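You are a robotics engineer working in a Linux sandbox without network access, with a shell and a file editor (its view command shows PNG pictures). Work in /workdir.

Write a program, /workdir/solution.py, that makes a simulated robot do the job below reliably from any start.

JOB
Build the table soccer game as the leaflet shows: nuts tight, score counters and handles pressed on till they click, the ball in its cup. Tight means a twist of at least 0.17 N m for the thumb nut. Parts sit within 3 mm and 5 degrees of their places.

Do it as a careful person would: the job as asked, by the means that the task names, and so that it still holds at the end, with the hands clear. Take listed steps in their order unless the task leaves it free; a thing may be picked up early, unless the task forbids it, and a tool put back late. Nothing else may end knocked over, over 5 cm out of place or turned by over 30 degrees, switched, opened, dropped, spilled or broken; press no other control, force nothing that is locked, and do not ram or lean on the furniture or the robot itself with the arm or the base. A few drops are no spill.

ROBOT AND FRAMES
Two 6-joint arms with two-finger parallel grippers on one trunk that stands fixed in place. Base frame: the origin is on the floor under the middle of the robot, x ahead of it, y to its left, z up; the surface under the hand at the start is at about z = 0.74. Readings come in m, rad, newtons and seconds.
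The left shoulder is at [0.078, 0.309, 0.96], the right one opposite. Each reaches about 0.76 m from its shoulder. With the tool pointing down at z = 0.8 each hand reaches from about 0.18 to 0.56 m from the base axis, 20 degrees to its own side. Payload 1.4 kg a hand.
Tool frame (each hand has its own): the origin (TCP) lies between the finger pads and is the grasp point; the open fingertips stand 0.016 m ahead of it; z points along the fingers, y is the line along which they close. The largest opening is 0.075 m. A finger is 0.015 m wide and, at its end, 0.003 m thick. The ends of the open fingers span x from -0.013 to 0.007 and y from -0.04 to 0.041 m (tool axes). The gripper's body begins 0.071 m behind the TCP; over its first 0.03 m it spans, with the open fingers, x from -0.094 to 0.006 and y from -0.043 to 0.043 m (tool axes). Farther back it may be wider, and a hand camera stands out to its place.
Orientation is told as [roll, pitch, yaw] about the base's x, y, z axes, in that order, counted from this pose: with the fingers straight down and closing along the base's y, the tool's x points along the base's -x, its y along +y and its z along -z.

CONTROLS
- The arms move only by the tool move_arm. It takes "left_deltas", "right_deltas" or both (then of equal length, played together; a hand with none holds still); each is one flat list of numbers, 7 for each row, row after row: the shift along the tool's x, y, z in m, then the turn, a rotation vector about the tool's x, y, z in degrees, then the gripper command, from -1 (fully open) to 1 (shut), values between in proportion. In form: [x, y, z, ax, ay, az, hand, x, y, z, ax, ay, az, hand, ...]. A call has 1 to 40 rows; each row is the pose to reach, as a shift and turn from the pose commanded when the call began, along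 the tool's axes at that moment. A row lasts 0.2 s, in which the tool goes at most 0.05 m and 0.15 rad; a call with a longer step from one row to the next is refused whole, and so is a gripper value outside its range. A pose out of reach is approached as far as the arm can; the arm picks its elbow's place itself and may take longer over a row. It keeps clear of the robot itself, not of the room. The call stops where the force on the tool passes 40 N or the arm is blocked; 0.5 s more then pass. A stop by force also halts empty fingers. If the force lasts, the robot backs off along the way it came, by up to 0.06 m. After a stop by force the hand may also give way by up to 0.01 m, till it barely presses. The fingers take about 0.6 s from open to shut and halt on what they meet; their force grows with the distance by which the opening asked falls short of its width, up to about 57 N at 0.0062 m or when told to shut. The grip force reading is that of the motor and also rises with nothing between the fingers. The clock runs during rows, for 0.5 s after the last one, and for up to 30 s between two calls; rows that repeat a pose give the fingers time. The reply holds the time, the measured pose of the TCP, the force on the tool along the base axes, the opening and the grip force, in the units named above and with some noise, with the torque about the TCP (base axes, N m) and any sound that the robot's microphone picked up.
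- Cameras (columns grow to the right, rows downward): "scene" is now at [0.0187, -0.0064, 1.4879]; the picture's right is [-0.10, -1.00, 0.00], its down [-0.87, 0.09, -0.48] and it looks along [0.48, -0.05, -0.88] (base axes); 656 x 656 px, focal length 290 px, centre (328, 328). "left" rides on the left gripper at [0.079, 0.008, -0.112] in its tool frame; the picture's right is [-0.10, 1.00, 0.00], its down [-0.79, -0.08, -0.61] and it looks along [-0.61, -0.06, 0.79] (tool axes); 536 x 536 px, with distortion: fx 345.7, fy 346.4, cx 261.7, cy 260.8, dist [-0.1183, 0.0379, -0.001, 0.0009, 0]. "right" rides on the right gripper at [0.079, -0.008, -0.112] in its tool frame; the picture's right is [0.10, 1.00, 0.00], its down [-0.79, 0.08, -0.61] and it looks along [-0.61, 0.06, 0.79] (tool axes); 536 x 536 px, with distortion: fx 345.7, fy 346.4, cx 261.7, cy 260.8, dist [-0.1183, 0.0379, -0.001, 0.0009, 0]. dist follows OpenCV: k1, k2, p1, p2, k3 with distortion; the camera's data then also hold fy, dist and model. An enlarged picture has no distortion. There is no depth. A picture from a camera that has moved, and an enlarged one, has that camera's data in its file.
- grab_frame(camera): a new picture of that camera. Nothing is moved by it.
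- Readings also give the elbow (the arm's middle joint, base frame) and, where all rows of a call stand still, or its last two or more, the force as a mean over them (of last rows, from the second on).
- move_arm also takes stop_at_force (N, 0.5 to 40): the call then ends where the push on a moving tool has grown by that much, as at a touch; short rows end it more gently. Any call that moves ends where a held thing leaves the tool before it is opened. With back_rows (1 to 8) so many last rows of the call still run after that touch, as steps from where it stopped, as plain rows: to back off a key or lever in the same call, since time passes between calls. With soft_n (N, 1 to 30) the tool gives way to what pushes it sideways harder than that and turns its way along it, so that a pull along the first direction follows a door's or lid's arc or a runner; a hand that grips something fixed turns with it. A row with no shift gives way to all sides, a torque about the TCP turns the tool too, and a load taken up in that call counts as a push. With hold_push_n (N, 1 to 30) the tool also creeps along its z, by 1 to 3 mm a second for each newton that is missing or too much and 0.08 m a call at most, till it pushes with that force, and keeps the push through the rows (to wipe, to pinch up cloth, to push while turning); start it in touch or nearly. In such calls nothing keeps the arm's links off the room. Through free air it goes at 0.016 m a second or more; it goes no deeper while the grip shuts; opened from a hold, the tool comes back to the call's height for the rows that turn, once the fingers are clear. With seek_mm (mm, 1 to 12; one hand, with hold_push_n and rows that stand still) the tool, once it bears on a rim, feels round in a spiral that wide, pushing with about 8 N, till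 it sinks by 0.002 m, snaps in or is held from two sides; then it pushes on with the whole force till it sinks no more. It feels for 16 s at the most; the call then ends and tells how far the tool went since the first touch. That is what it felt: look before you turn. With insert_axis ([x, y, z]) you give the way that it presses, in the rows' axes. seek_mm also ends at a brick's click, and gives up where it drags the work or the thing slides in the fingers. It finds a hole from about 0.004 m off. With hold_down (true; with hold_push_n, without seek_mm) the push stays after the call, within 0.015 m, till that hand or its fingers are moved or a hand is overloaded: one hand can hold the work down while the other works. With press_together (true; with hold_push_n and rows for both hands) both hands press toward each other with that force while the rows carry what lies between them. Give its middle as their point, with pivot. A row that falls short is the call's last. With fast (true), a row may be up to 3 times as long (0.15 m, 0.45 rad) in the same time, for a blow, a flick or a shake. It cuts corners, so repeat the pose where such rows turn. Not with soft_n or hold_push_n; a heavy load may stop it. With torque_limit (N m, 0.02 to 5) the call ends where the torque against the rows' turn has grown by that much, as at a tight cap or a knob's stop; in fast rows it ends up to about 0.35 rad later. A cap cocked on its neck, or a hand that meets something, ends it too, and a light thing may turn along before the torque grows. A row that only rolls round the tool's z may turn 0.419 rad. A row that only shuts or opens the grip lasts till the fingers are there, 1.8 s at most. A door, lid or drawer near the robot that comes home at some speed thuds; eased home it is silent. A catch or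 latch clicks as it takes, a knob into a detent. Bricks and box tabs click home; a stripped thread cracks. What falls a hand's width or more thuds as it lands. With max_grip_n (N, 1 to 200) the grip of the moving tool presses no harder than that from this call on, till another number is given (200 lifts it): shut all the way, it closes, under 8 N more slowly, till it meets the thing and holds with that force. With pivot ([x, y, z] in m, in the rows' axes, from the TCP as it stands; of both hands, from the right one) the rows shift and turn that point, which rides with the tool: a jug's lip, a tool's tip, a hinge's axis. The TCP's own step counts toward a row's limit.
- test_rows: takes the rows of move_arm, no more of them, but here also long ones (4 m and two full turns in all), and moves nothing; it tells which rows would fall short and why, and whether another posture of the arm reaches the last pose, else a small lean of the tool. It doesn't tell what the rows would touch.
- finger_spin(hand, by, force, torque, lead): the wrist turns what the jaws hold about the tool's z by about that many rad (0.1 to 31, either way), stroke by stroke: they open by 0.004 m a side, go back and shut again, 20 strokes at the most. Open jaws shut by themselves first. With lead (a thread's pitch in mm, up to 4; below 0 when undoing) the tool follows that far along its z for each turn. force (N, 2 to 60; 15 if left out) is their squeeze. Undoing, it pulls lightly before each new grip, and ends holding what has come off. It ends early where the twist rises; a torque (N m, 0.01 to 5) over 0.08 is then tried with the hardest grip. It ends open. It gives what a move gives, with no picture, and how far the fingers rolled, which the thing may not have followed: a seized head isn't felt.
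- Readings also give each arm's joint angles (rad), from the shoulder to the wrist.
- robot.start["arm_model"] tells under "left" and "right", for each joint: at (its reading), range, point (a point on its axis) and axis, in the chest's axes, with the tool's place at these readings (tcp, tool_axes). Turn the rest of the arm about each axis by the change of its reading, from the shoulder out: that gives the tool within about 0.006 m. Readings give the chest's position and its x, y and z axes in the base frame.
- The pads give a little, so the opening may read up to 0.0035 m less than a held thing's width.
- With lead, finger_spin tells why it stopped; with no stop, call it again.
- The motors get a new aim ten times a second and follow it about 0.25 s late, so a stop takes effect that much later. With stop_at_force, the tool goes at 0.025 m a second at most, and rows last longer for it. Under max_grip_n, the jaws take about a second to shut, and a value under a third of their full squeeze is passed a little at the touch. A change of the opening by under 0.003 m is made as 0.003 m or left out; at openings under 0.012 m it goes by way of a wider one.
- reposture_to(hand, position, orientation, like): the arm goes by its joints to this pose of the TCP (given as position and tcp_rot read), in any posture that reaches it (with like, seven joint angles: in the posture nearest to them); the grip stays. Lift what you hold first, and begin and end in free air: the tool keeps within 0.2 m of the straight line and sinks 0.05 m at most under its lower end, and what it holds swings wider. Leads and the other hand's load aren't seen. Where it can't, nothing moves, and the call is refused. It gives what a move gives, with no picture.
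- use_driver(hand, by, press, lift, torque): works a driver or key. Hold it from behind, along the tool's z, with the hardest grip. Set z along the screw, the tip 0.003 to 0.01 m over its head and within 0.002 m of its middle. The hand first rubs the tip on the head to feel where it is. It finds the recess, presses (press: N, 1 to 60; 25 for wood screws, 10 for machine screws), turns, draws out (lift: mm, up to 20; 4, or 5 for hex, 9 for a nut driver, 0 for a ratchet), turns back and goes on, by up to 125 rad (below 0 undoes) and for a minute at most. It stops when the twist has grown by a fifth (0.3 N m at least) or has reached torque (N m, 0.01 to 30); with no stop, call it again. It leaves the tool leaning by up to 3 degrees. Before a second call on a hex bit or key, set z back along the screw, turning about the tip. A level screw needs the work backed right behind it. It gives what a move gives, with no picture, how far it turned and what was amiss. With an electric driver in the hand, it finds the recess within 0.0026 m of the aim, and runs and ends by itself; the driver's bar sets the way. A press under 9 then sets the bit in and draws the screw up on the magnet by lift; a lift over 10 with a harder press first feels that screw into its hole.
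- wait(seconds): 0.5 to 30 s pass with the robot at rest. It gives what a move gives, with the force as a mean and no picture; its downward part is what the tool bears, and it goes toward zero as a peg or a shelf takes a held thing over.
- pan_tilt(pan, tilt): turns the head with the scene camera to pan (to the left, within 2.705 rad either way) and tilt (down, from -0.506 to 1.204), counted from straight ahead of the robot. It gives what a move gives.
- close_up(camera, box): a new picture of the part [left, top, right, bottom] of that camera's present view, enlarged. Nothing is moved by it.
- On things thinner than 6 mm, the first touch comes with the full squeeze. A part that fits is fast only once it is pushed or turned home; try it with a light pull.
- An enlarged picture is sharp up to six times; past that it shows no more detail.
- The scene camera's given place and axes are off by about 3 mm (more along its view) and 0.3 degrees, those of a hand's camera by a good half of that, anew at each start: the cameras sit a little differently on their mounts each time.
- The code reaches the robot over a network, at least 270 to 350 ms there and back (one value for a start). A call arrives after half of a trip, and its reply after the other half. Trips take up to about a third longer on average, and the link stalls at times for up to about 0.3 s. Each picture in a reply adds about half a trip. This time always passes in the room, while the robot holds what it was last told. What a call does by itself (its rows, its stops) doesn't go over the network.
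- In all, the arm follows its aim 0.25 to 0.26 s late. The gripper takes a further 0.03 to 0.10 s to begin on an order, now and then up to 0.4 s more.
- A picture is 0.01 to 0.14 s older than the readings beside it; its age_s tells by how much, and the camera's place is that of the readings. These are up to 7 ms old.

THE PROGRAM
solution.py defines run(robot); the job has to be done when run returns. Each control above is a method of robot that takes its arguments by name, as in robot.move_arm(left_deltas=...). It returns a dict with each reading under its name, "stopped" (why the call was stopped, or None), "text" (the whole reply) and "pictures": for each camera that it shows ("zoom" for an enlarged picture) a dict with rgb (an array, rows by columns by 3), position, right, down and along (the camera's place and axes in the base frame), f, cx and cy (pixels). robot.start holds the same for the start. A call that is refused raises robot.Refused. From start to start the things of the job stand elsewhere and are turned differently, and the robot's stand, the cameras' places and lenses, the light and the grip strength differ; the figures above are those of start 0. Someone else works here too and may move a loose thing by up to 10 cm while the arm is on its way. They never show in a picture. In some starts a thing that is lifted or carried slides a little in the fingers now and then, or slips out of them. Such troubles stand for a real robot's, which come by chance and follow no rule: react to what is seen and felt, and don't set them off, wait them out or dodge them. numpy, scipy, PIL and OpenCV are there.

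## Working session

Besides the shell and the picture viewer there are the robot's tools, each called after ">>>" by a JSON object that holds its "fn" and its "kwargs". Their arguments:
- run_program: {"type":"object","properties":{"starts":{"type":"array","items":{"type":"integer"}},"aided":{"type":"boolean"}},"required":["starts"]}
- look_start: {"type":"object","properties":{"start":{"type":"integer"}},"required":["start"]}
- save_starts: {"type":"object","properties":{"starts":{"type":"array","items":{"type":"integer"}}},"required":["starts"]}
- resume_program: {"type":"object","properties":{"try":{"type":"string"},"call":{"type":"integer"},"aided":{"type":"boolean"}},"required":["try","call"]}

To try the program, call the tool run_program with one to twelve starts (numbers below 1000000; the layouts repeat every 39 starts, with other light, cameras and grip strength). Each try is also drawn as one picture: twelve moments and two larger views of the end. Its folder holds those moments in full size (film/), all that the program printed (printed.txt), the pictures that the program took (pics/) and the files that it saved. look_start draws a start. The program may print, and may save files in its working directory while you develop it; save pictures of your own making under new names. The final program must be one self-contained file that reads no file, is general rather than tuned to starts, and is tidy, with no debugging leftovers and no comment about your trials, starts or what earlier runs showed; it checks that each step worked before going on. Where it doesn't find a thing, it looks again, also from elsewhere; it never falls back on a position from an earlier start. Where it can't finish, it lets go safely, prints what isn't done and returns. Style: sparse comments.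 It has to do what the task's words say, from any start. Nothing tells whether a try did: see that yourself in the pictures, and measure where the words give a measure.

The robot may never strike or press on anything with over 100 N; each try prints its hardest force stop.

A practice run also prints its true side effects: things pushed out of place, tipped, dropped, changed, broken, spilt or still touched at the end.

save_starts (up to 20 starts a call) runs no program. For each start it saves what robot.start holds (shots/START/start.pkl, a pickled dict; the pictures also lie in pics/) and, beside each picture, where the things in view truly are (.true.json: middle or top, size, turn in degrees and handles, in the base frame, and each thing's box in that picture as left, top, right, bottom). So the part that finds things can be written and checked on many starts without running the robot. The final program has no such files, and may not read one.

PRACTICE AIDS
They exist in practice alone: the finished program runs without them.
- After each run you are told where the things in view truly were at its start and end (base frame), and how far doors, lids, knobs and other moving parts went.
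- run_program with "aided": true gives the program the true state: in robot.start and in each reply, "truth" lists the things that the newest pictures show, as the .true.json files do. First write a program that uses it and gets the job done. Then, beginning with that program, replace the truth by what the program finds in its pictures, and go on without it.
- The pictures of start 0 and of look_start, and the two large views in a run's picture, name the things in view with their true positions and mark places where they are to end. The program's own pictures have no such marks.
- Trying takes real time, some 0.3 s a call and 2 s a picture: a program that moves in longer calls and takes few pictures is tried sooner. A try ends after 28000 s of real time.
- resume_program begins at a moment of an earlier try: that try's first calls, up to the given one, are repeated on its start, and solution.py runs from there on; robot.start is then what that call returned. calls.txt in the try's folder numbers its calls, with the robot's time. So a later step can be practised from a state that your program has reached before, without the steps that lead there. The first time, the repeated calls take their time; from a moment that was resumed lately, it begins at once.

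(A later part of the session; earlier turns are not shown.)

```bash
cd /workdir; cat src/j_hands.py
```

```text
# ---------------------------------------------------------------- handling things

def hollow(kind, view, T, end, others):
    """Whether the goal's side or the handle's end that faces the camera is the open one; None if that is unclear."""
    if kind is GOAL:
        P = np.array([(15 * end, y, z) for y in range(-16, 17, 2) for z in range(-18, -3)]) * MM
    else:
        P = np.array([(x / 2, 31 * end, z / 2) for x in range(-12, 13) for z in range(-12, 13)]) * MM
    if view.shows(put(T, P), others).mean() < 0.9:
        return None
    colours = view.sample(view.pixels(put(T, P)))
    if kind is GOAL:
        rg, gb, light = ratios(colours)
        return np.median(rg + gb) > 0.2 * np.percentile(light, 90) / np.percentile(light, 20)
    grey = cv2.GaussianBlur(colours.mean(-1).reshape(25, 25), (0, 0), 1.5).ravel() + 1
    darkest = grey[norm(P[:, ::2], axis=1) < 0.004].min() / np.median(grey)
    return None if 0.62 < darkest < 0.82 else darkest < 0.82


class Hands(Scene):
    """Finding, taking, carrying and setting down."""

    fumbles = 0

    def taken(self, *but):
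        return footprint(self.bodies(*but)) | ~self.table | (self.heights > 0)

    def measure(self, thing, views, spread, T=None):
        """Fits a thing's pose. Its apparent size, which blur and shadows falsify, counts for little."""
        T = thing.pose if T is None else T
        ray = T[:3, :3].T @ (T[:3, 3] - views[0].pose[:3, 3]) * 0.35 * MM / thing.kind.radius
        wide = spread + np.pad(np.outer(ray, ray), (0, 3))
        others = self.bodies(thing)
        found = fit(views, thing.body, T, wide, others, thing.kind.tint, 0.4)
        likeness, found.shown = views[0].likeness(thing.kind, found.pose, others)
        in_shade = thing.kind in RODS and thing.base in self.arms
        found.score = np.sqrt(found.edges * max(likeness, 0.6 * in_shade))
        found.pose = nudge(T, spread @ np.linalg.solve(wide, gap(T, found.pose)))
        log("  fit", thing.kind.name, mmd(gap(T, found.pose)), round(found.score, 2), '=', round(found.edges, 2), round(likeness, 2), round(found.count))
        return found

    def check(self, thing, views):
        """Whether a thing at rest shows about where it should; its pose is then corrected."""
        racked = thing.kind in RODS and thing.base is not None and thing.pose[2, 2] > 0.7
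        for mm in (2.5, 8):
            spread = thing.kind.spread(thing.pose, mm, mm * min(0.04 / thing.kind.radius, 1), 1.2)
            found = self.measure(thing, views, spread + racked * loose(0, [0, 2 * mm, 0]))
            if found.score > max(0.58 - 0.08 * thing.doubts, 0.42):
                roll = gap(thing.pose, found.pose)[4] * racked
                thing.move(nudge(found.pose, [0, 0, 0, 0, -roll, 0]), thing.base)
                if found.score > 0.8:
                    thing.doubts = min(thing.doubts, 2)
                return True
        self.ghosts.append((thing.kind, thing.pose[:3, 3]))
        return False

    def hunt(self, kind, around):
        """Searches ever farther from a point for a thing of this kind that is not yet known."""
        def belief(offer):
            return offer[0] * 0.4 ** sum(k is kind and norm(offer[1].pose[:3, 3] - place) < 0.015 for k, place in self.ghosts)

        views = []
        for radius, least in ((0.04, 0.25), (0.12, 0.2), (0.28, 0.17), (1.5, 0.12), (1.5, 0.02)):
            wanted = (norm(CELLS - around[:2], axis=2) < radius + kind.radius) & (distance_from(self.table) < 0.02) & (REACH < 0.8)
            bases = [(base, floors) for base, floors in ((self.case, (0.015, 0.025, 0.06, 0.07)), (self.rack, (0.01, 0.05)))
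                     if (wanted & footprint([(base.body, base.pose)])).any()]
            for rank, arm in enumerate(self.nearest(around)):
                new = list(self.sweep(arm, wanted, 10, views, 0.25 if radius + kind.radius < 0.1 else 0.31))
                views += new
                if not views or rank and not new:
                    continue
                offers = [offer for base, floors in [(None, (0.0, 0.025) if kind.radius > 0.1 else (0.0,)), *bases] for offer in self.candidates(
                    Chart(views, self.bodies(), base), kind, 4 if base else 12, ~wanted | (self.heights > 0), floors=floors)]
                for offer in sorted(offers, key=belief, reverse=True)[:6]:
                    thing = offer[1]
                    log("  offer", kind.name, thing.pose[:3, 3] * 1000, round(np.degrees(yaw_of(thing.pose))), round(offer[0], 2), round(belief(offer), 2), bool(thing.base))
                    if belief(offer) > least and norm(thing.pose[:2, 3] - around[:2]) < radius + 0.015:
                        self.things.append(thing)
                        if not thing.perched and belief(offer) > 0.3 or self.locate(thing):
                            log("found", kind.name, thing.pose[:3, 3] * 1000, round(np.degrees(yaw_of(thing.pose))), round(offer[0], 2))
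                            return thing
                        self.things.remove(thing)
                        self.ghosts += [(kind, thing.pose[:3, 3])] * 2
        raise Trouble(f"a {kind.name} was not found")

    def locate(self, thing):
        """Measures from two sides a thing that may lie at any height and slant. False if it does not show."""
        views = self.overlook(thing.pose[:3, 3], 0.24, 2)
        found = self.measure(thing, views, thing.kind.spread(thing.pose, 6, 4, *((8, 8) if thing.perched else ())))
        if found.score > 0.5:
            thing.move(found.pose, thing.base)
        return found.score > 0.5 and not thing.buried()

    def recover(self, thing):
        """Forgets a thing that is not where it was thought to be, and finds it again."""
        if thing is not self.case and not thing.fast:
            self.things.remove(thing)
            self.hunt(thing.kind, thing.pose[:3, 3]).doubts = thing.doubts + 1

    def find_case(self):
        case = self.case
        for distance in (0.3, 0.4, 0.45):
            views = self.overlook(case.pose[:3, 3], distance)
            best = self.measure(case, views, CASE.spread(case.pose, 8, 4))
            if best.score < 0.72:
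                best = max(best, find_landmark(views[0], CASE), key=lambda found: found.score)
            if best.score > 0.55:
                case.doubts = 0
                return case.move(CASE.settled(best.pose))
        raise Trouble("the case was not found")

    def face(self, thing):
        """Looks from the side to learn which way round a goal or a handle lies."""
        axis, middle, room = int(thing.kind is HANDLE), thing.pose[:3, 3], self.room()
        if abs(thing.pose[2, axis]) > 0.7:
            thing.faced = True
            return
        yaws = np.degrees(np.arctan2(*thing.pose[1::-1, axis])) + np.array([0, -20, 20, -40, 40])
        offers = [(arm, T) for distance in (0.22, 0.3) for arm in self.nearest(middle)
                  for T in arm.viewpoints(middle, distance, (45, 55), np.r_[yaws, yaws + 180])]
        offers = ((arm, T) for arm, T in offers if room.around(hand_at(75), T) > 0.015 and self.headroom(T, hand_at(75).corners) > -0.07)
        for arm, T in itertools.islice(offers, 0, 30, 5):
            arm.opening = OPEN
            self.travel(arm, T)
            view = self.look(arm, thing.box(0.015))
            if not self.check(thing, [view]):
                break
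            end = np.sign(put(inv(thing.pose), view.pose[:3, 3])[axis])
            opened = hollow(thing.kind, view, thing.pose, end, self.bodies(thing))
            log("  face", thing.kind.name, end, opened)
            if opened is not None:
                thing.move(thing.pose @ frame(R=HALF["z"]) if opened == (end > 0) else thing.pose, thing.base)
                thing.faced = True
                return
        self.recover(thing)

    def approach(self, arm, thing, W):
        """Takes the open hand over a pose at a thing. False if the thing does not show there; it is then searched for."""
        if self.overdue():
            raise Trouble("it takes too long")
        arm.opening, room = OPEN, self.room()
        poses = [arm.lifted(W, rise) for rise in (0.06, 0.08, 0.1)]
        self.travel(arm, next((T for T in poses if room.around(hand_at(75), T) > 0.006), poses[-1]))
        if self.check(thing, [self.look(arm, thing.box(0.02))]):
            return True
        self.misses.append(W)
        self.recover(thing)
        return False

    def descend(self, arm, thing, grasp, rise, play):
        """Lines the fingers up over a pose on a thing, to within a play along the tool's axes, and lowers them to it."""
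        arm.follow(arm.paced(arm.shaft(shifted(thing.pose @ grasp, Z * (rise + 0.009)), arm.pose)[::-1], 0.7), rest=0)
        bias = np.zeros(3)
        for _ in range(6):
            W = shifted(thing.pose @ grasp, Z * rise)
            arm.peck(shifted(W, -bias), -Z)
            bias += 0.8 * (arm.pose - W)[:3, 3]
            self.check(thing, [self.look(arm, thing.box(0.01))])
            miss = gap(shifted(thing.pose @ grasp, Z * rise), arm.pose)
            log("  hover", mmd(miss))
            if np.all(np.abs(miss[:3]) < play):
                break
        arm.peck(shifted(thing.pose @ grasp, Z * rise - bias), -Z, rise)
        return thing.pose @ grasp

    def take(self, thing, hop):
        """Grips a thing. False if it lay elsewhere than thought, so that the grip has to be chosen anew."""
        arm, planned = hop.arm, thing.pose
        if not self.approach(arm, thing, planned @ hop.grasp):
            return False
        if norm(thing.box() - put(planned, put(inv(thing.pose), thing.box())), axis=1).max() > 0.008:
            return False
        arm.grip(hop.openings[0])
        rise = put(thing.pose, thing.body.corners)[:, 2].max() + 0.003 - put(thing.pose @ hop.grasp, hand_at(75).corners)[:, 2].min()
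        W = self.descend(arm, thing, hop.grasp, max(rise, 0.008), (0.0035, max((arm.opening - hop.width) / 2 - 0.002, 0.0008), 0.0035))
        log("  at grasp", mmd(gap(W, arm.pose)))
        if 0.0012 < -gap(W, arm.pose)[2] < 0.006:
            arm.ramp(arm.aim + arm.reading_for(W) - arm.q)
            log("  at grasp again", mmd(gap(W, arm.pose)))
        if arm.pose[2, 3] - W[2, 3] < 0.004:
            arm.shut(max_grip_n=thing.kind.squeeze)
            log("  width", arm.width * 1000, hop.width * 1000, mmd(gap(W, arm.pose)))
            if hop.width - 0.005 < arm.width < hop.width + 0.0035:
                slid = gap(np.eye(4), inv(arm.pose) @ W) * [1, 0, 1, 0, 1, 0]
                thing.move(arm.pose @ nudge(np.eye(4), slid) @ inv(hop.grasp), arm)
                thing.gripped, thing.rested, thing.score, thing.doubts, self.fumbles = thing.local, planned, 0, 0, 0
                return True
        thing.doubts += 1
        self.fumbles += 1
        self.misses.append(W)
        self.let_go(arm, hop.openings[0])
        if thing.base is None:
            self.recover(thing)
        return False

    def let_go(self, arm, opening):
        arm.relax()
        arm.grip(opening)
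        arm.glide(arm.lifted(arm.pose, 0.035), 0.4, rest=0)

    def feel(self, thing, views):
        """Measures how a thing sits in the hand."""
        arm = thing.base
        pinch = inv(thing.gripped) @ frame(PAD)
        J = np.kron(np.eye(2), pinch[:3, :3])
        J[:3, 3:] = np.cross(np.eye(3), pinch[:3, 3]) @ pinch[:3, :3]
        near, far = (J @ loose([mm, 1, mm], [0.7, degrees, 1]) @ J.T for mm, degrees in ((1.5, 1.5), (5, 6)))
        found = self.measure(thing, views, near, arm.pose @ thing.gripped)
        if found.score < 0.7:
            slipped = self.measure(thing, views, far)
            if slipped.score > found.score + 0.06:
                found, thing.gripped = slipped, inv(arm.pose) @ slipped.pose
        thing.score = found.score
        if found.score > 0.45:
            thing.move(found.pose, arm)

    def lay(self, thing, pose, opening):
        arm = thing.base
        self.travel(arm, arm.lifted(pose @ inv(thing.local), 0.02))
        if arm.width < 0.002:
            raise Trouble(f"the {thing.kind.name} was dropped")
        self.feel(thing, [self.look(arm, thing.box(0.005))])
        arm.glide(shifted(pose @ inv(thing.local), -Z * 0.003), 0.25, free=False)
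        log("  laid", mmd(gap(pose, thing.pose)))
        thing.move(thing.kind.settled(thing.pose))
        thing.faced &= thing.kind is not GOAL or thing.pose[2, :3] @ thing.rested[2, :3] > 0.7
        self.let_go(arm, opening)

    def put_down(self, thing):
        """Lays the thing in a hand on a free spot nearby, as low as the fingers allow."""
        arm, room = thing.base, self.room(thing)
        placed, _, costs = free_spots(thing.kind, self.taken(thing))
        rises = np.maximum(-underside(placed @ inv(thing.local), arm.hand), 0)
        placed[:, 2, 3] += rises
        W = placed @ inv(thing.local)
        costs = costs + tilt_of(W) / 20 + 3 * norm((W - arm.pose)[:, :3, 3], axis=1) + 300 * rises
        for i in np.argsort(costs):
            if arm.handy(W[i], 0.05):
                opening = widest(room, W[i], arm.width)[0]
                if opening:
                    return self.lay(thing, placed[i], opening)
        raise Trouble(f"there is no room for the {thing.kind.name}")

    def regroup(self):
        """Frees the hands after a mishap, and looks for what may have moved."""
        for arm in self.arms:
            if self.load(arm) is None and self.headroom(arm.pose, arm.hand.corners) < -0.01:
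                self.let_go(arm, arm.opening)
        for arm in self.arms:
            thing = self.load(arm)
            if thing and arm.holding():
                if self.case.doubts:
                    arm.glide(arm.lifted(arm.pose, 0.05), 0.4)
                    self.find_case()
                self.put_down(thing)
            elif thing:
                self.recover(thing)
        for thing in self.things:
            thing.doubts = min(thing.doubts, 3)
        del self.misses[-3::-3]
        self.find_case()

    def haul(self, arm, poses, force):
        """Drags what the hand grips, and adds what the load holds back to the commands. False if it sticks."""
        arm.ramp(arm.aim + arm.effort(arm.q, force))
        for step, T in enumerate(poses + poses[-1:] * 5):
            moved = arm.ramp(arm.reading_for(T) + arm.aim - arm.q, 3)
            miss = norm((arm.pose - T)[:2, 3]) if moved else np.inf
            if miss > 0.028 or step > len(poses) and miss < 0.004:
                break
        arm.relax()
        return miss < 0.008

    def fetch(self, thing):
        """Drags a thing that no hand can grip where it lies, or finds that it lies elsewhere. False if neither."""
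        self.fumbles = 0
        fixed = footprint([(t.body, t.pose) for t in self.things if t.kind in (CASE, RACK, RING)]) | (distance_from(self.table) > 0.02)
        plan = thing.kind is not BALL and not thing.base and tow(self.arms, self.room(thing), thing, fixed, self.taken(thing))
        if not plan:
            shows = self.check(thing, self.overlook(thing.pose[:3, 3], 0.24, 2))
            if not shows:
                self.recover(thing)
            return not shows
        (arm, W, shift), planned = plan, thing.pose
        log("tow", thing.kind.name, arm.side, W[:3, 3] * 1000, tilt_of(W).round(), shift * 1000)
        if not self.approach(arm, thing, W):
            return True
        self.misses.append(W)
        arm.grip(0)
        W = self.descend(arm, thing, inv(thing.pose) @ shifted(W, (thing.pose - planned)[:3, 3]), 0.005, 0.002)
        aims = arm.bear(arm.line(W, shifted(W, shift), 0.2), 2 * unit(shift) - 5 * Z)
        if arm.ramp(aims[0], 6):
            arm.send(aims + aims[-1:])
            thing.move(shifted(thing.pose, (arm.pose - W)[:3, 3] * [1, 1, 0]))
        log("  towed", mmd(gap(shifted(W, shift), arm.pose)))
        self.let_go(arm, 0)
        self.recover(thing)
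        return True

    # ------------------------------------------------------------ fitting parts into the case

    def sight(self, arm, thing):
        """Measures the case, and a thing in the hand, in the same pictures."""
        views = [self.look(arm), self.look(arm, thing.box(0.02))]
        for mm in (1.5, 8):
            found = self.measure(self.case, views, loose(mm, [0.4, 0.4, mm / 3]))
            if found.score > 0.72:
                self.case.move(found.pose)
                break
        if found.score < 0.4 and found.shown > 0.25 or found.edges < 0.5 and found.count > 25:
            self.case.doubts = 1
            raise Trouble("the case is not where it was")
        if thing.base is arm and arm.width > 0.002:
            self.feel(thing, views[::-1])
        return views

    def enter(self, thing, seat, local):
        """Lines the thing in the hand up with a seat, and pecks at it till it has found its way in."""
        def peck(aside, depth):
            W = shifted(self.case.pose @ local, aside) @ inv(thing.local)
            arm.peck(frame(W[:3, 3] - bias[0], turn(-bias[1]) @ W[:3, :3]), way, depth)
            miss, twist = (arm.pose - W)[:3, 3], rotvec(arm.pose[:3, :3] @ W[:3, :3].T)
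            bias[:] += 0.3 * np.array([miss - way * (miss @ way), way * (twist @ way)]) if depth else 0.7 * np.array([miss, twist])
            self.sight(arm, thing)
            off = (thing.pose - self.case.pose @ local)[:3, 3]
            log("  peck", round(depth * 1000), "sunk", round((off @ way + seat.depth) * 1000, 1), "track", miss * 1000, "off", mmd(gap(self.case.pose @ local, thing.pose)))
            return off @ way + seat.depth, norm((off - way * (off @ way)) @ (self.case.pose @ seat.local)[:3, :3] / seat.leeway[:3] / MM)

        def hopeless():
            return arm.width < 0.002 or arm.slack(self.case.pose @ local @ inv(thing.local)) < 0

        arm, bias, way = thing.base, np.zeros((2, 3)), self.case.pose[:3, :3] @ seat.way
        for _ in range(3):
            if hopeless() or peck(-way * (seat.depth + 0.003), 0)[1] < 0.8:
                break
        tries = 0
        for _ in range(16):
            if hopeless():
                return False
            aside = MM * np.sqrt(max(tries - 2, 0)) * 0.9 * turn(way * 2.4 * tries) @ self.case.pose[:3, 0]
            sunk, astray = peck(aside - way * seat.depth, max(seat.catch, -MM) + 0.004)
            if sunk > seat.catch and astray < (2 if seat.depth else 1.2):
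                return True
            tries += 1
            if seat.kind is NUT and -0.006 < sunk < -0.0015:
                # It met the post early, so it hangs lower in the fingers than it seems to.
                lower = frame(-sunk * way @ arm.pose[:3, :3])
                thing.local, thing.gripped, tries = lower @ thing.local, lower @ thing.gripped, min(tries, 2)
        return False

    def slide(self, thing, seat, local):
        """Slides the thing in the hand on to its place, and shakes it where it sticks. False if it stays stuck."""
        arm, bias, way = thing.base, np.zeros(3), self.case.pose[:3, :3] @ seat.way
        for attempt in range(6):
            miss = (thing.pose - self.case.pose @ local)[:3, 3]
            log("  slide", round(-miss @ way * 1000, 1), mmd(gap(self.case.pose @ local, thing.pose)))
            home = -miss @ way < seat.spare + 0.0003 * (attempt - 1)
            if home or attempt == 5 or arm.width < 0.002:
                return home
            bias += 0.7 * (miss - way * (miss @ way)) * (attempt > 0)
            W = self.case.pose @ local @ inv(thing.local)
            back = np.clip(seat.depth + miss @ way - seat.catch, 0, 0.005)
            eased = [shifted(W, way * (miss @ way - back) - bias)] * (attempt > 1)
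            poses = [arm.pose, *eased, shifted(W, -bias)]
            aims = arm.leading([q for A, B in zip(poses, poses[1:]) for q in arm.line(A, B, 0.12)])
            push = arm.effort(arm.q, way * (attempt + 1) * (0.7 - 0.6 * way[2]))
            shake = [RUN_UP * 0.3 * attempt * np.array([1, 0, 0, 0, 1, 1]) * s for s in (1, 1, -1, -1, 1, 1, -1, -1, 0) if attempt > 1]
            arm.send(aims + [aims[-1] + push + s for s in shake + [0, 0]])
            if (W - arm.pose)[:3, 3] @ way > seat.spare:
                self.sight(arm, thing)

    def press(self, loads, limit):
        """Pushes ever harder with each arm along its way, up to a limit. True once something clicks."""
        starts, first, ways = {arm: arm.pose for arm in loads}, next(iter(loads)), np.array(list(loads.values()))
        clicks, leads = first.clicks, {arm: np.clip(arm.aim - arm.q, -1.2 * RUN_UP, 1.2 * RUN_UP) for arm in loads}
        for force in np.r_[1, 2, 4, np.arange(6, limit, 3), limit, limit]:
            moved = np.array([(arm.strained - starts[arm])[:3, 3] for arm in loads])
            along = np.sum(moved * ways, 1, keepdims=True)
            astray = moved - ways * along
            if first.clicks > clicks or norm(astray, axis=1).max() > 0.01 or np.abs(along).max() > 0.03:
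                break
            postures = {arm: arm.reading_for(shifted(starts[arm], shift)) for arm, shift in zip(loads, ways * along.mean() - astray)}
            aims = {arm: q + leads[arm] + arm.effort(q, loads[arm] * force) for arm, q in postures.items()}
            rows = 2 + int(max(np.abs(aim - arm.aim).max() for arm, aim in aims.items()) / 0.03)
            if not drive({arm: [*np.linspace(arm.aim, aim, rows + 1)[1:], aim] for arm, aim in aims.items()}):
                break
            log("  press", round(force, 1), [((arm.strained - starts[arm])[:3, 3] * 1000, arm.reply[arm.side + "_contact_force"]) for arm in loads])
        else:
            if first.clicks == clicks and limit < 30:
                drive({arm: [arm.aim] * 15 for arm in loads}, hold_push_n=30, press_together=len(loads) > 1)
                log("  held", [((arm.strained - starts[arm])[:3, 3] * 1000, arm.reply[arm.side + "_contact_force"]) for arm in loads], first.reply["text"][:300])
                for arm in loads:
                    arm.anchor()
        drive({arm: list(np.linspace(arm.aim, arm.q, 7)[1:]) for arm in loads})
        return first.clicks > clicks
```

```bash
cd /workdir; cat src/k_job.py
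```

```text
# ---------------------------------------------------------------- the job

class Seat:
    """A part's place in the case, and how far (mm and degrees) the part may be off it.

    The part slides in along the way by the depth; it has entered from the catch on, and may be let go the spare
    short of its place or at one of the offsets. The hand leans no more than the lean there.
    """

    def __init__(self, name, kind, place, yaw, travel, leeway, way=-Z, lean=35, offsets=()):
        self.name, self.kind, self.way, self.lean = name, kind, way, lean
        (self.depth, self.catch, self.spare), self.leeway = np.array(travel) * MM, np.array(leeway, float)
        self.local = frame(np.array(place) * MM + Z * FEET * MM, turn(Z * rad(yaw)))
        offsets = [np.eye(4), *offsets]
        self.ends = np.array([self.local @ D @ S for D in offsets for S in kind.twins])
        self.costs = np.repeat([norm(D[:3, 3]) / 0.003 + norm(rotvec(D[:3, :3])) for D in offsets], len(kind.twins))
        self.standoff = self.depth + (0.037 if kind in (HANDLE, BALL) else 0.01)
        self.thing, self.done, self.shunned = None, False, []

    def fitting(self, arms, T):
        """The ends with the case at a pose, and what it costs to lean, come up to them and press with each grip."""
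        ends, way = T @ self.ends, T[:3, :3] @ self.way
        W = np.tile(ends[:, None] @ self.kind.grasps, (1, len(arms), 1, 1))
        costs = self.costs[:, None] + np.where(tilt_of(W) > self.lean, np.inf, (tilt_of(W) / 35) ** 2)
        costs += efforts(arms, self.kind, frame(-way * self.standoff) @ ends)
        for end, grip in np.argwhere(np.isfinite(costs) & (self.kind in COUNTERS)):
            costs[end, grip] += max(32 - arms[grip // len(self.kind.grasps)].strength(W[end, grip], way), 0) / 8
        return ends, costs

    def strain(self, T):
        """How badly the case stands for this seat at each of these poses."""
        P, (x, y), yaw = T[:, :3] @ self.local[:, 3], T[:, :2, 3].T, np.arctan2(T[:, 1, 0], T[:, 0, 0])
        skew, ahead = wrap(2 * yaw) / 2, T[:, 0, 0] > 0
        aslant = {side: skew - np.arctan2(*(P - base).T[1::-1]) for side, base in BASE.items()}
        if self.kind is HANDLE:
            cost = ((P[:, 0] - 0.375) / 0.115) ** 6 + ((y + 0.04) / 0.04) ** 2 + (skew / rad(3.5) + 0.2) ** 2
        elif self.kind is BALL:
            cost = ((x - np.where(ahead, 0.46, 0.35)) / 0.02) ** 2 + ((y + np.where(ahead, 0.03, 0.24)) / 0.04) ** 2 + (skew / rad(10) - 1.2) ** 2
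        elif self.kind in RODS:
            cost = stretch(T[:, :3, 3], "left", 0.6) + stretch(P, "right", 0.53) + (aslant["right"] / rad(22)) ** 4
        else:
            far, gain = {RAIL: (0.55, 0), NUT: (0.5, 0), GOAL: (0.5, 0.06)}.get(self.kind, (0.5, 0.02))
            cost = np.minimum(*(stretch(P, side, far + gain * np.minimum(aslant[side] ** 2 / 0.25, 1)) for side in BASE))
            cost += np.exp((0.262 - P[:, 0]) / 0.005) * (self.kind in COUNTERS)
        return cost + sum(4 * np.exp(-np.sum((T - S)[:, :2, 3] ** 2, 1) / 0.02 ** 2 - (wrap(yaw - yaw_of(S)) / 0.15) ** 2) for S in self.shunned)


def stretch(P, side, far):
    """How awkward it is for an arm to work at these points."""
    r = norm(P[:, :2] - BASE[side][:2], axis=1)
    return np.exp((r - far) / 0.008) + np.exp((0.19 - r) / 0.01) + np.exp((0.246 - P[:, 0]) / 0.005)


def slot(kind, x, yaw):
    """A rod's place; one picked up lying on its side goes in with its men's feet toward the middle."""
    rolled = frame(R=turn(Y * np.pi / 2 * np.sign(x) * np.cos(rad(yaw))))
    return Seat(kind.name, kind, (x, 0, 50), yaw, (7, 4.5, 2.6), (2.5, 15, 2.5, 2, 60, 2), lean=46, offsets=[rolled])


def handle_seat(rod):
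    """The handle's place with the rod pushed to its stop."""
    x, outward = rod.local[0, 3] / MM, round(rod.local[1, 1])
    seat = Seat(f"handle of the {rod.name}", HANDLE, (x, 146 * outward, 50), 90 - 90 * outward, (20.5, 4, 2), (3, 6, 3, 5, 60, 5), -Y * outward, 10)
    seat.rod = rod
    return seat


def between(A, B, t):
    return frame(A[:3, 3] + t * (B[:3, 3] - A[:3, 3]), A[:3, :3] @ turn(t * rotvec(A[:3, :3].T @ B[:3, :3])))


class Job(Hands):
    def __init__(self, robot):
        super().__init__(robot)
        goals = [Seat("goal", GOAL, (x, 0, 30), yaw, (44, 3.5, 1.5), (3, 2.5, 2.5, 4, 4, 4)) for x, yaw in ((-154.3, 180), (154.3, 0))]
        reds, blues = [slot(RODS[2], -100, 0), slot(RODS[3], 34, 0)], [slot(RODS[0], -34, 180), slot(RODS[1], 100, 180)]
        rails = [Seat("side rail", RAIL, (0, y, 60), 0, (24, 4, 1.5), (2.5, 2.5, 2.5, 5, 1, 1)) for y in (89, -89)]
        nuts = [Seat("thumb nut", NUT, (x, y, 78), 0, (6, 2.8, 2.6), (2.5, 2.5, 4, 8, 8, 360)) for x in (-132, 132) for y in (89, -89)]
        counters = [Seat(kind.name, kind, (x, 0, 55.5), 0, (7, 2.5, 3.5), (2.5, 2.5, 2.5, 3, 5, 3), lean=16) for kind, x in zip(COUNTERS, (-144, 144))]
        cup = Seat("ball", BALL, (*CUP, 43.5), 0, (0, -5, 6), (3, 3, 4, 360, 360, 360), lean=50, offsets=[frame(Z * h * MM) for h in (4, 8, 12, 16)])
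        self.steps = [goals, reds, blues, rails, nuts, counters, [handle_seat(rod) for rod in reds + blues], [cup]]

    def seats(self):
        return [seat for step in self.steps for seat in step]

    def loose_parts(self, kind=None):
        seated = [seat.thing for seat in self.seats()]
        return [t for t in self.things if t not in seated and t.kind in (*LOOSE, *RODS) and kind in (None, t.kind)]

    def build(self):
        self.survey()
        checkpoint(self, True)
        for step in self.steps:
            self.work_through(step)

    def work_through(self, step):
        """Fills a step's seats: of two slots the farther first, else the one that is handiest as the case stands."""
        def urgency(seat):
            if seat.kind in RODS:
                return -put(self.case.pose, seat.local[:3, 3])[0]
            return seat.strain(self.case.pose[None])[0]

        while not all(seat.done for seat in step):
            self.complete(min((seat for seat in step if not seat.done), key=urgency))

    def complete(self, seat):
        for attempt in range(9):
            try:
                if attempt:
                    self.regroup()
                if attempt in (3, 5, 7):
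                    seat.shunned.append(self.case.pose)
                self.bring_case(seat)
                if seat.thing is None:
                    if seat.kind in (*RODS, HANDLE) and attempt < 3:
                        self.clear(distance_from(footprint([(seat.kind.body, self.case.pose @ seat.local)])) < 0.01)
                    self.mount(seat)
                if seat.kind is NUT:
                    self.screw(seat)
                if seat.kind is HANDLE:
                    self.clamp(seat)
                    self.centre(seat)
                seat.done = True
                log("DONE", seat.name)
                checkpoint(self)
                return
            except Trouble as trouble:
                log("TROUBLE", trouble)
                print(f"{seat.name}: {trouble}")
            if self.overdue():
                break
        raise Trouble(f"the {seat.name} could not be fitted")

    # ------------------------------------------------------------ moving the case

    def barred(self, T):
        """The cells that must be free for the case, with all that is on it, to be dragged to a pose and used there."""
        swept = footprint([(CASE.body, between(self.case.pose, T, t)) for t in np.linspace(0, 1, 9)])
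        riders = [(seat.kind.body, T @ inv(self.case.pose) @ seat.thing.pose) for seat in self.seats() if seat.thing]
        return (distance_from(swept | footprint(riders)) < 0.01) | (distance_from(footprint([(CASE.body, T)])) < 0.02)

    def in_the_way(self, barred):
        return [t for t in self.loose_parts() if t.base is None and t.kind is not RING and barred[cells(put(t.pose, t.body.p))].any()]

    def shoving(self, T):
        """For each of these poses, how hard the case would crowd the ring or the rack on its way there."""
        start, costs = self.case.pose, 0
        spots = [(t.pose[:3, 3], 0.028) for t in self.things if t.kind is RING] + [(p, 0.1) for p in self.rack.box()[::2]]
        share = np.linspace(0, 1, 9)[:, None]
        spin = np.exp(-1j * (yaw_of(start) + share * wrap(np.arctan2(T[:, 1, 0], T[:, 0, 0]) - yaw_of(start))))
        for point, margin in spots:
            p = spin * ((point - start[:3, 3] - share[..., None] * (T - start)[:, :3, 3]) @ [1, 1j, 0])
            clear = np.maximum(np.abs(p.real) - 0.176, np.abs(p.imag) - 0.095)
            costs += (np.maximum(np.minimum(margin, clear[0]) - clear.min(0), 0) / 0.003) ** 2
        return costs

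    def choose_stand(self, seat):
        """Where the case should stand for a seat, and if it can for later ones: on the table, with little to clear away."""
        start, inland = self.case.pose, distance_from(~self.table)
        T = np.array([flat(0, 0, yaw + np.pi * (start[0, 0] < 0)) for yaw in rad(range(-42, 43, 3))])
        places = GROUND[84:184:2, 152:320:4].reshape(-1, 1, 3)
        T = np.tile(T, (len(places), 1, 1, 1))
        T[..., :3, 3] = places
        footing = np.min([inland[cells(T @ np.r_[foot * MM, 1])] for foot in box(-130, 130, -75, 75, 0, 0)[0]], 0)
        T, footing = T[footing > 0.003], footing[footing > 0.003]
        costs = seat.strain(T) + sum(np.minimum(other.strain(T) / 1.5, 1) ** 2 for other in self.seats() if not other.done and other is not seat)
        costs += self.shoving(T) + np.exp((0.007 - footing) / 0.003) + 0.5 * ~self.table[cells(T @ seat.local[:, 3])]
        costs += 2 * norm((T - start)[:, :2, 3], axis=1) + 0.6 * norm((T - start)[:, :2, 0], axis=1)
        best = np.inf, start
        order = np.argsort(costs)
        for i in np.r_[order[:100], order[100:1000:5], order[1000:10000:30]]:
            if costs[i] < best[0]:
                clearing = sum({RAIL: 1.5, BALL: 1.2}.get(t.kind, 0.7) + 10 * t.stuck for t in self.in_the_way(self.barred(T[i])))
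                best = min(best, (costs[i] + clearing, T[i]), key=lambda offer: offer[0])
        log("stand", seat.name, round(best[0], 1), best[1][:2, 3] * 1000, round(np.degrees(yaw_of(best[1]))), seat.strain(np.array([start, best[1]])))
        return best[1]

    def bring_case(self, seat):
        case = self.case
        if seat.strain(case.pose[None])[0] < 1.5:
            return
        stand, rise = self.choose_stand(seat), MM
        for _ in range(5):
            off, (now, then) = gap(stand, case.pose), seat.strain(np.array([case.pose, stand]))
            if now < then + 1 or norm(off[:2]) + 0.15 * abs(off[5]) < 0.005:
                return
            self.clear(self.barred(stand) | CRAMPED)
            if self.in_the_way(self.barred(stand)):
                raise Trouble("the way for the case could not be cleared")
            riders = [seat.thing for seat in self.seats()]
            hop = route(self.arms, self.room(case), case, (stand[None], [0]), there=self.room(case, *riders))
            if hop is None:
                raise Trouble("the case cannot be gripped")
            if self.take(case, hop):
                start, off = case.pose, gap(case.pose, stand)
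                steps = int(norm(off[:2]) / 0.015 + abs(off[5]) / 0.06) + 1
                poses = [shifted(between(start, stand, t / steps), Z * (rise if t < steps else MM)) @ inv(case.local)
                         for t in range(1, steps + 1)]
                if not self.haul(hop.arm, poses, 3 * unit((poses[0] - hop.arm.pose)[:3, 3])):
                    rise = 0.009
                case.move(CASE.settled(case.pose))
                self.let_go(hop.arm, hop.openings[1])
            self.find_case()
            log("case off", mmd(gap(stand, case.pose)))

    def removal(self, thing, barred=False):
        """A carry that takes a thing to a free spot, if there is one."""
        placed, _, costs = free_spots(thing.kind, self.taken(thing) | barred)
        return route(self.arms, self.room(thing), thing, (placed, costs + 4 * norm(placed[:, :3, 3] - BASE["right"], axis=1)))

    def set_aside(self, thing, barred=False):
        """Has a go at taking a thing to a free spot. False if there is no way to."""
        hop = self.removal(thing, barred)
        if hop and self.take(thing, hop):
            self.lay(thing, hop.pose, hop.openings[1])
        return hop is not None

    def loosen(self, things, barred=False):
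        """Makes one of these things easier to grip, by dragging it or by taking a neighbour away. False if it cannot."""
        around = distance_from(footprint([(thing.body, thing.pose) for thing in things])) < 0.09
        neighbours = [thing for thing in self.in_the_way(around) if thing not in things]
        return any(self.fetch(thing) for thing in things) or any(self.set_aside(thing, barred | around) for thing in neighbours)

    def clear(self, barred):
        """Takes the loose parts off these cells, as far as it can."""
        for _ in range(30):
            in_way = self.in_the_way(barred)
            if not any(self.set_aside(thing, barred) for thing in in_way) and not self.loosen(in_way, barred):
                break
        for thing in in_way:
            thing.stuck = True

    # ------------------------------------------------------------ putting parts in their places

    def stopovers(self, thing):
        """Where a thing may be set down on its way: a rod in the empty slots, the rest on the table."""
        if thing.kind not in RODS:
            return [], free_spots(thing.kind, self.taken(thing))
        used = [t.local[0, 3] / MM for t in self.things if t.kind in RODS and t.base is self.case and t is not thing]
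        slots = [slot(thing.kind, x, yaw) for x in SLOTS for yaw in (0, 180) if all(abs(x - u) > 10 for u in used)]
        slots, placed, costs = zip(*((seat, *end) for seat in slots for end in zip(*seat.fitting(self.arms, self.case.pose))))
        return slots, (np.array(placed), self.case.pose @ np.array([seat.local for seat in slots]), np.array(costs) + 1)

    def mount(self, seat):
        """Brings a part of the right kind to its seat, in as many carries as it takes."""
        for _ in range(16):
            parts = [thing for thing in self.loose_parts(seat.kind) if thing.doubts < 5]
            parts, offers = parts or [self.hunt(seat.kind, self.case.pose[:3, 3])], []
            for thing in parts:
                slots, stops = self.stopovers(thing)
                hop = route(self.arms, self.room(thing), thing, seat.fitting(self.arms, CASE.settled(self.case.pose)), stops)
                if hop:
                    offers.append((hop, thing, slots))
            if not offers:
                if not self.loosen([thing for thing in parts if (thing.kind not in RODS or not thing.base) and not self.removal(thing)]):
                    seat.shunned.append(self.case.pose)
                    raise Trouble("it cannot be brought to its place")
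                continue
            hop, thing, slots = min(offers, key=lambda offer: offer[0].cost + offer[1].doubts)
            if self.fumbles > 2 and thing.base is None and self.fetch(thing):
                continue
            if not thing.faced:
                self.face(thing)
            elif not self.take(thing, hop):
                continue
            elif hop.stop < 0:
                if self.insert(thing, seat, hop):
                    seat.thing = thing
                    return
            elif slots:
                self.insert(thing, slots[hop.stop], hop)
            else:
                self.lay(thing, hop.pose, hop.openings[1])
        raise Trouble("it does not stay in its place")

    def insert(self, thing, seat, hop):
        """Puts the thing in the hand into a seat and lets go. True if it then shows there."""
        arm, way = hop.arm, self.case.pose[:3, :3] @ seat.way
        local = min(seat.ends, key=lambda local: norm(gap(self.case.pose @ local, hop.pose)))
        before = shifted(self.case.pose @ local @ inv(thing.local), -way * (seat.standoff + 0.002))
        self.travel(arm, arm.lifted(before, 0))
        self.sight(arm, thing)
        askew = seat.kind is RAIL and (thing.score < 0.55 or norm(gap(inv(hop.grasp), thing.local)[3:]) > 0.12)
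        home = not askew and self.enter(thing, seat, local) and self.slide(thing, seat, local)
        if home and seat.kind in COUNTERS:
            home = thing.fast = self.press({arm: way}, min(arm.strength(arm.pose, way), 36))
        if not home and arm.holding():
            self.misses.append(hop.pose @ hop.grasp)
            thing.faced, thing.doubts = seat.kind not in (GOAL, HANDLE), 1
            arm.glide(arm.lifted(before, 0), 0.3)
            raise Trouble("it did not go in")
        thing.move(thing.pose, self.case)
        self.let_go(arm, hop.openings[1])
        if self.seated(thing, seat, self.sight(arm, thing), 0.68) or thing.fast or self.inspect(thing, seat):
            return thing.fast or seat.kind not in COUNTERS
        if not self.locate(thing):
            self.recover(thing)
        return False

    def seated(self, thing, seat, views, least=0.45):
        """Measures a part that should lie in a seat, and tells whether it does."""
        local = min((seat.local @ S for S in seat.kind.twins), key=lambda local: norm(gap(self.case.pose @ local, thing.pose)))
        spread = np.minimum(seat.leeway, 12) * 0.6
        found, *wider = (self.measure(thing, views[::-1], loose(k * spread[:3], k * spread[3:]), self.case.pose @ local) for k in (1, 3))
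        found = max(found, *wider, key=lambda fit: fit.score + 0.06 * (fit is found))
        thing.move(found.pose, self.case)
        off = gap(local, thing.local)
        log("seated", seat.name, mmd(off), round(found.score, 2))
        return found.score > least and np.all(np.abs(np.r_[off[:3] / MM, np.degrees(off[3:])]) < seat.leeway)

    def inspect(self, thing, seat):
        """Looks at a seat from above."""
        arm = self.overlook(put(self.case.pose, seat.local[:3, 3]), 0.27)[0].arm
        return self.seated(thing, seat, self.sight(arm, thing))

    # ------------------------------------------------------------ nuts and handles

    def screw(self, seat):
        """Turns a nut down stroke by stroke, till the wrist lags by the twist that it meets or the hardest grip slips."""
        nut, home = seat.thing, shifted(seat.local, -Z * 0.006)
        arm, poses = stroke(self.arms, self.room(nut), put(self.case.pose, home[:3, 3]))
        if arm is None:
            raise Trouble("it cannot be turned")
        log("stroke", arm.side, len(poses) * 6, tilt_of(poses[0]).round())
        height, lags, bias, slips = (nut.local - home)[2, 3], [0.6], np.zeros(3), 0
        arm.opening = 0.042
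        self.travel(arm, arm.lifted(frame(nut.pose[:3, 3]) @ poses[0], 0.025))
        for count in range(1100 // len(poses)):
            W = frame(put(self.case.pose, home[:3, 3] + Z * np.clip(height, 0, 0.006))) @ poses
            if count:
                back = np.array([arm.reading_for(shifted(T, Z * 0.007)) for T in W])
                arm.follow(arm.paced([arm.q, *back[norm(back - arm.q, axis=1).argmin()::-1]], 2.4), rest=0, fast=True)
            for _ in range(3):
                arm.peck(shifted(W[0], -bias), -Z)
                miss = (arm.pose - W[0])[:3, 3]
                bias += 0.7 * np.clip(miss, -0.004, 0.004)
                if norm(miss) < 0.0018:
                    break
            twist, slipped = arm.twist([arm.reading_for(T) for T in W], -2 * Z * (height > 0.0035), lags)
            found = self.measure(nut, self.sight(arm, nut)[::-1], loose([1, 1, 2], [1, 1, 0]), self.case.pose @ shifted(home, Z * height))
            nut.move(found.pose, self.case)
            height = (nut.local - home)[2, 3]
            log("  stroke", count, "miss", miss * 1000, "twist %.2f slipped %d height %.1f score %.2f" % (twist, slipped, height * 1000, found.score))
            if found.score < 0.4 and slipped:
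                seat.thing = None
                raise Trouble("it came off")
            slips += (slipped or twist > 0.17) and height < 0.003
            if twist > TIGHT and height < 0.003 or slips > 5:
                return
        if twist < 0.1 and height < 0.003 and not slipped:
            self.overturn(seat)
        raise Trouble("it does not get tight")

    def overturn(self, seat):
        """Takes off a nut that spins on the rail, as it does upside down, and stands it on its rim."""
        nut, seat.thing = seat.thing, None
        upended = nut.pose @ frame(R=HALF["x"])
        for S in NUT.twins:
            nut.move(upended @ S, self.case)
            if self.set_aside(nut):
                return

    def clamp(self, seat):
        """Squeezes a handle onto its rod between the shut fingers of both hands."""
        if seat.thing.fast:
            return
        rod, x, outward = seat.rod.thing, seat.local[0, 3], -seat.way[1]
        rod.move(self.case.pose @ shifted(seat.rod.local, seat.way * 0.012), self.case)
        faces = [((x, -0.098 * outward, 0.0645), -seat.way, -0.12), (put(seat.thing.local, Y * 0.031), seat.way, 0.02)]
        loads, limit = {}, 38
        for point, way, slope in faces:
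            way = self.case.pose[:3, :3] @ way
            arm = self.left if way[1] < 0 else self.right
            T, force = poke(arm, self.room(), put(self.case.pose, point), way)
            if T is None:
                raise Trouble("it cannot be pressed")
            local, bias = inv(self.case.pose) @ T, np.zeros(3)
            arm.opening = 0
            self.travel(arm, shifted(T, -0.02 * way), alone=not loads)
            self.sight(arm, seat.thing)
            for _ in range(5):
                T = shifted(self.case.pose @ local, -0.003 * way)
                arm.peck(shifted(T, -bias), way)
                miss = (arm.pose - T)[:3, 3]
                bias += 0.8 * miss
                log("  poke", arm.side, round(force), miss * 1000)
                if norm(miss) < 0.002:
                    break
            loads[arm], limit = unit(way + Z * slope), min(limit, force)
        seat.thing.fast = self.press(loads, limit)
        for arm, way in loads.items():
            arm.glide(shifted(arm.pose, -0.015 * way), 0.4, rest=0)
            self.let_go(arm, 0)
        self.find_case()
        if not seat.thing.fast:
            raise Trouble("it did not click")

    def centre(self, seat):
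        """Draws a rod back to the middle by its handle, which also shows that the handle holds."""
        handle, rod = seat.thing, seat.rod.thing
        for _ in range(5):
            handle.move(rod.pose @ frame(Y * 0.1575), rod)
            if abs(rod.local[1, 3]) < 0.0025:
                return
            shift = -rod.local[1, 3] * self.case.pose[:3, 1]
            hop = route(self.arms, self.room(handle), handle, (shifted(handle.pose, shift)[None], [0]))
            if hop and self.take(handle, hop):
                self.haul(hop.arm, [shifted(hop.arm.pose, shift * share) for share in (0.6, 1)], unit(shift))
                handle.move(handle.pose, self.case)
                self.let_go(hop.arm, hop.openings[1])
            self.inspect(rod, seat.rod)

    def finish(self):
        """Sets down what the hands hold, and takes them out of the way."""
        for arm in sorted(self.arms, key=lambda arm: self.load(arm) is None):
            try:
                if self.load(arm) and arm.holding():
                    self.put_down(self.load(arm))
            except Trouble:
                arm.glide(shifted(arm.pose, Z * (TABLE - self.load(arm).box()[:, 2].min())), 0.3, stop_at_force=8)
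            if self.load(arm):
                self.things.remove(self.load(arm))
            try:
                self.let_go(arm, arm.opening or OPEN)
                self.park(arm)
            except Trouble as trouble:
                print(f"The {arm.side} arm could not be parked: {trouble}")


def run(robot):
    job = Job(robot)
    try:
        job.build()
    except Trouble as trouble:
        print(f"Stopped, as {trouble}.")
    job.finish()
    missing = [seat.name for seat in job.seats() if not seat.done]
    print("Not done: " + ", ".join(missing) if missing else "The game is built.")
```

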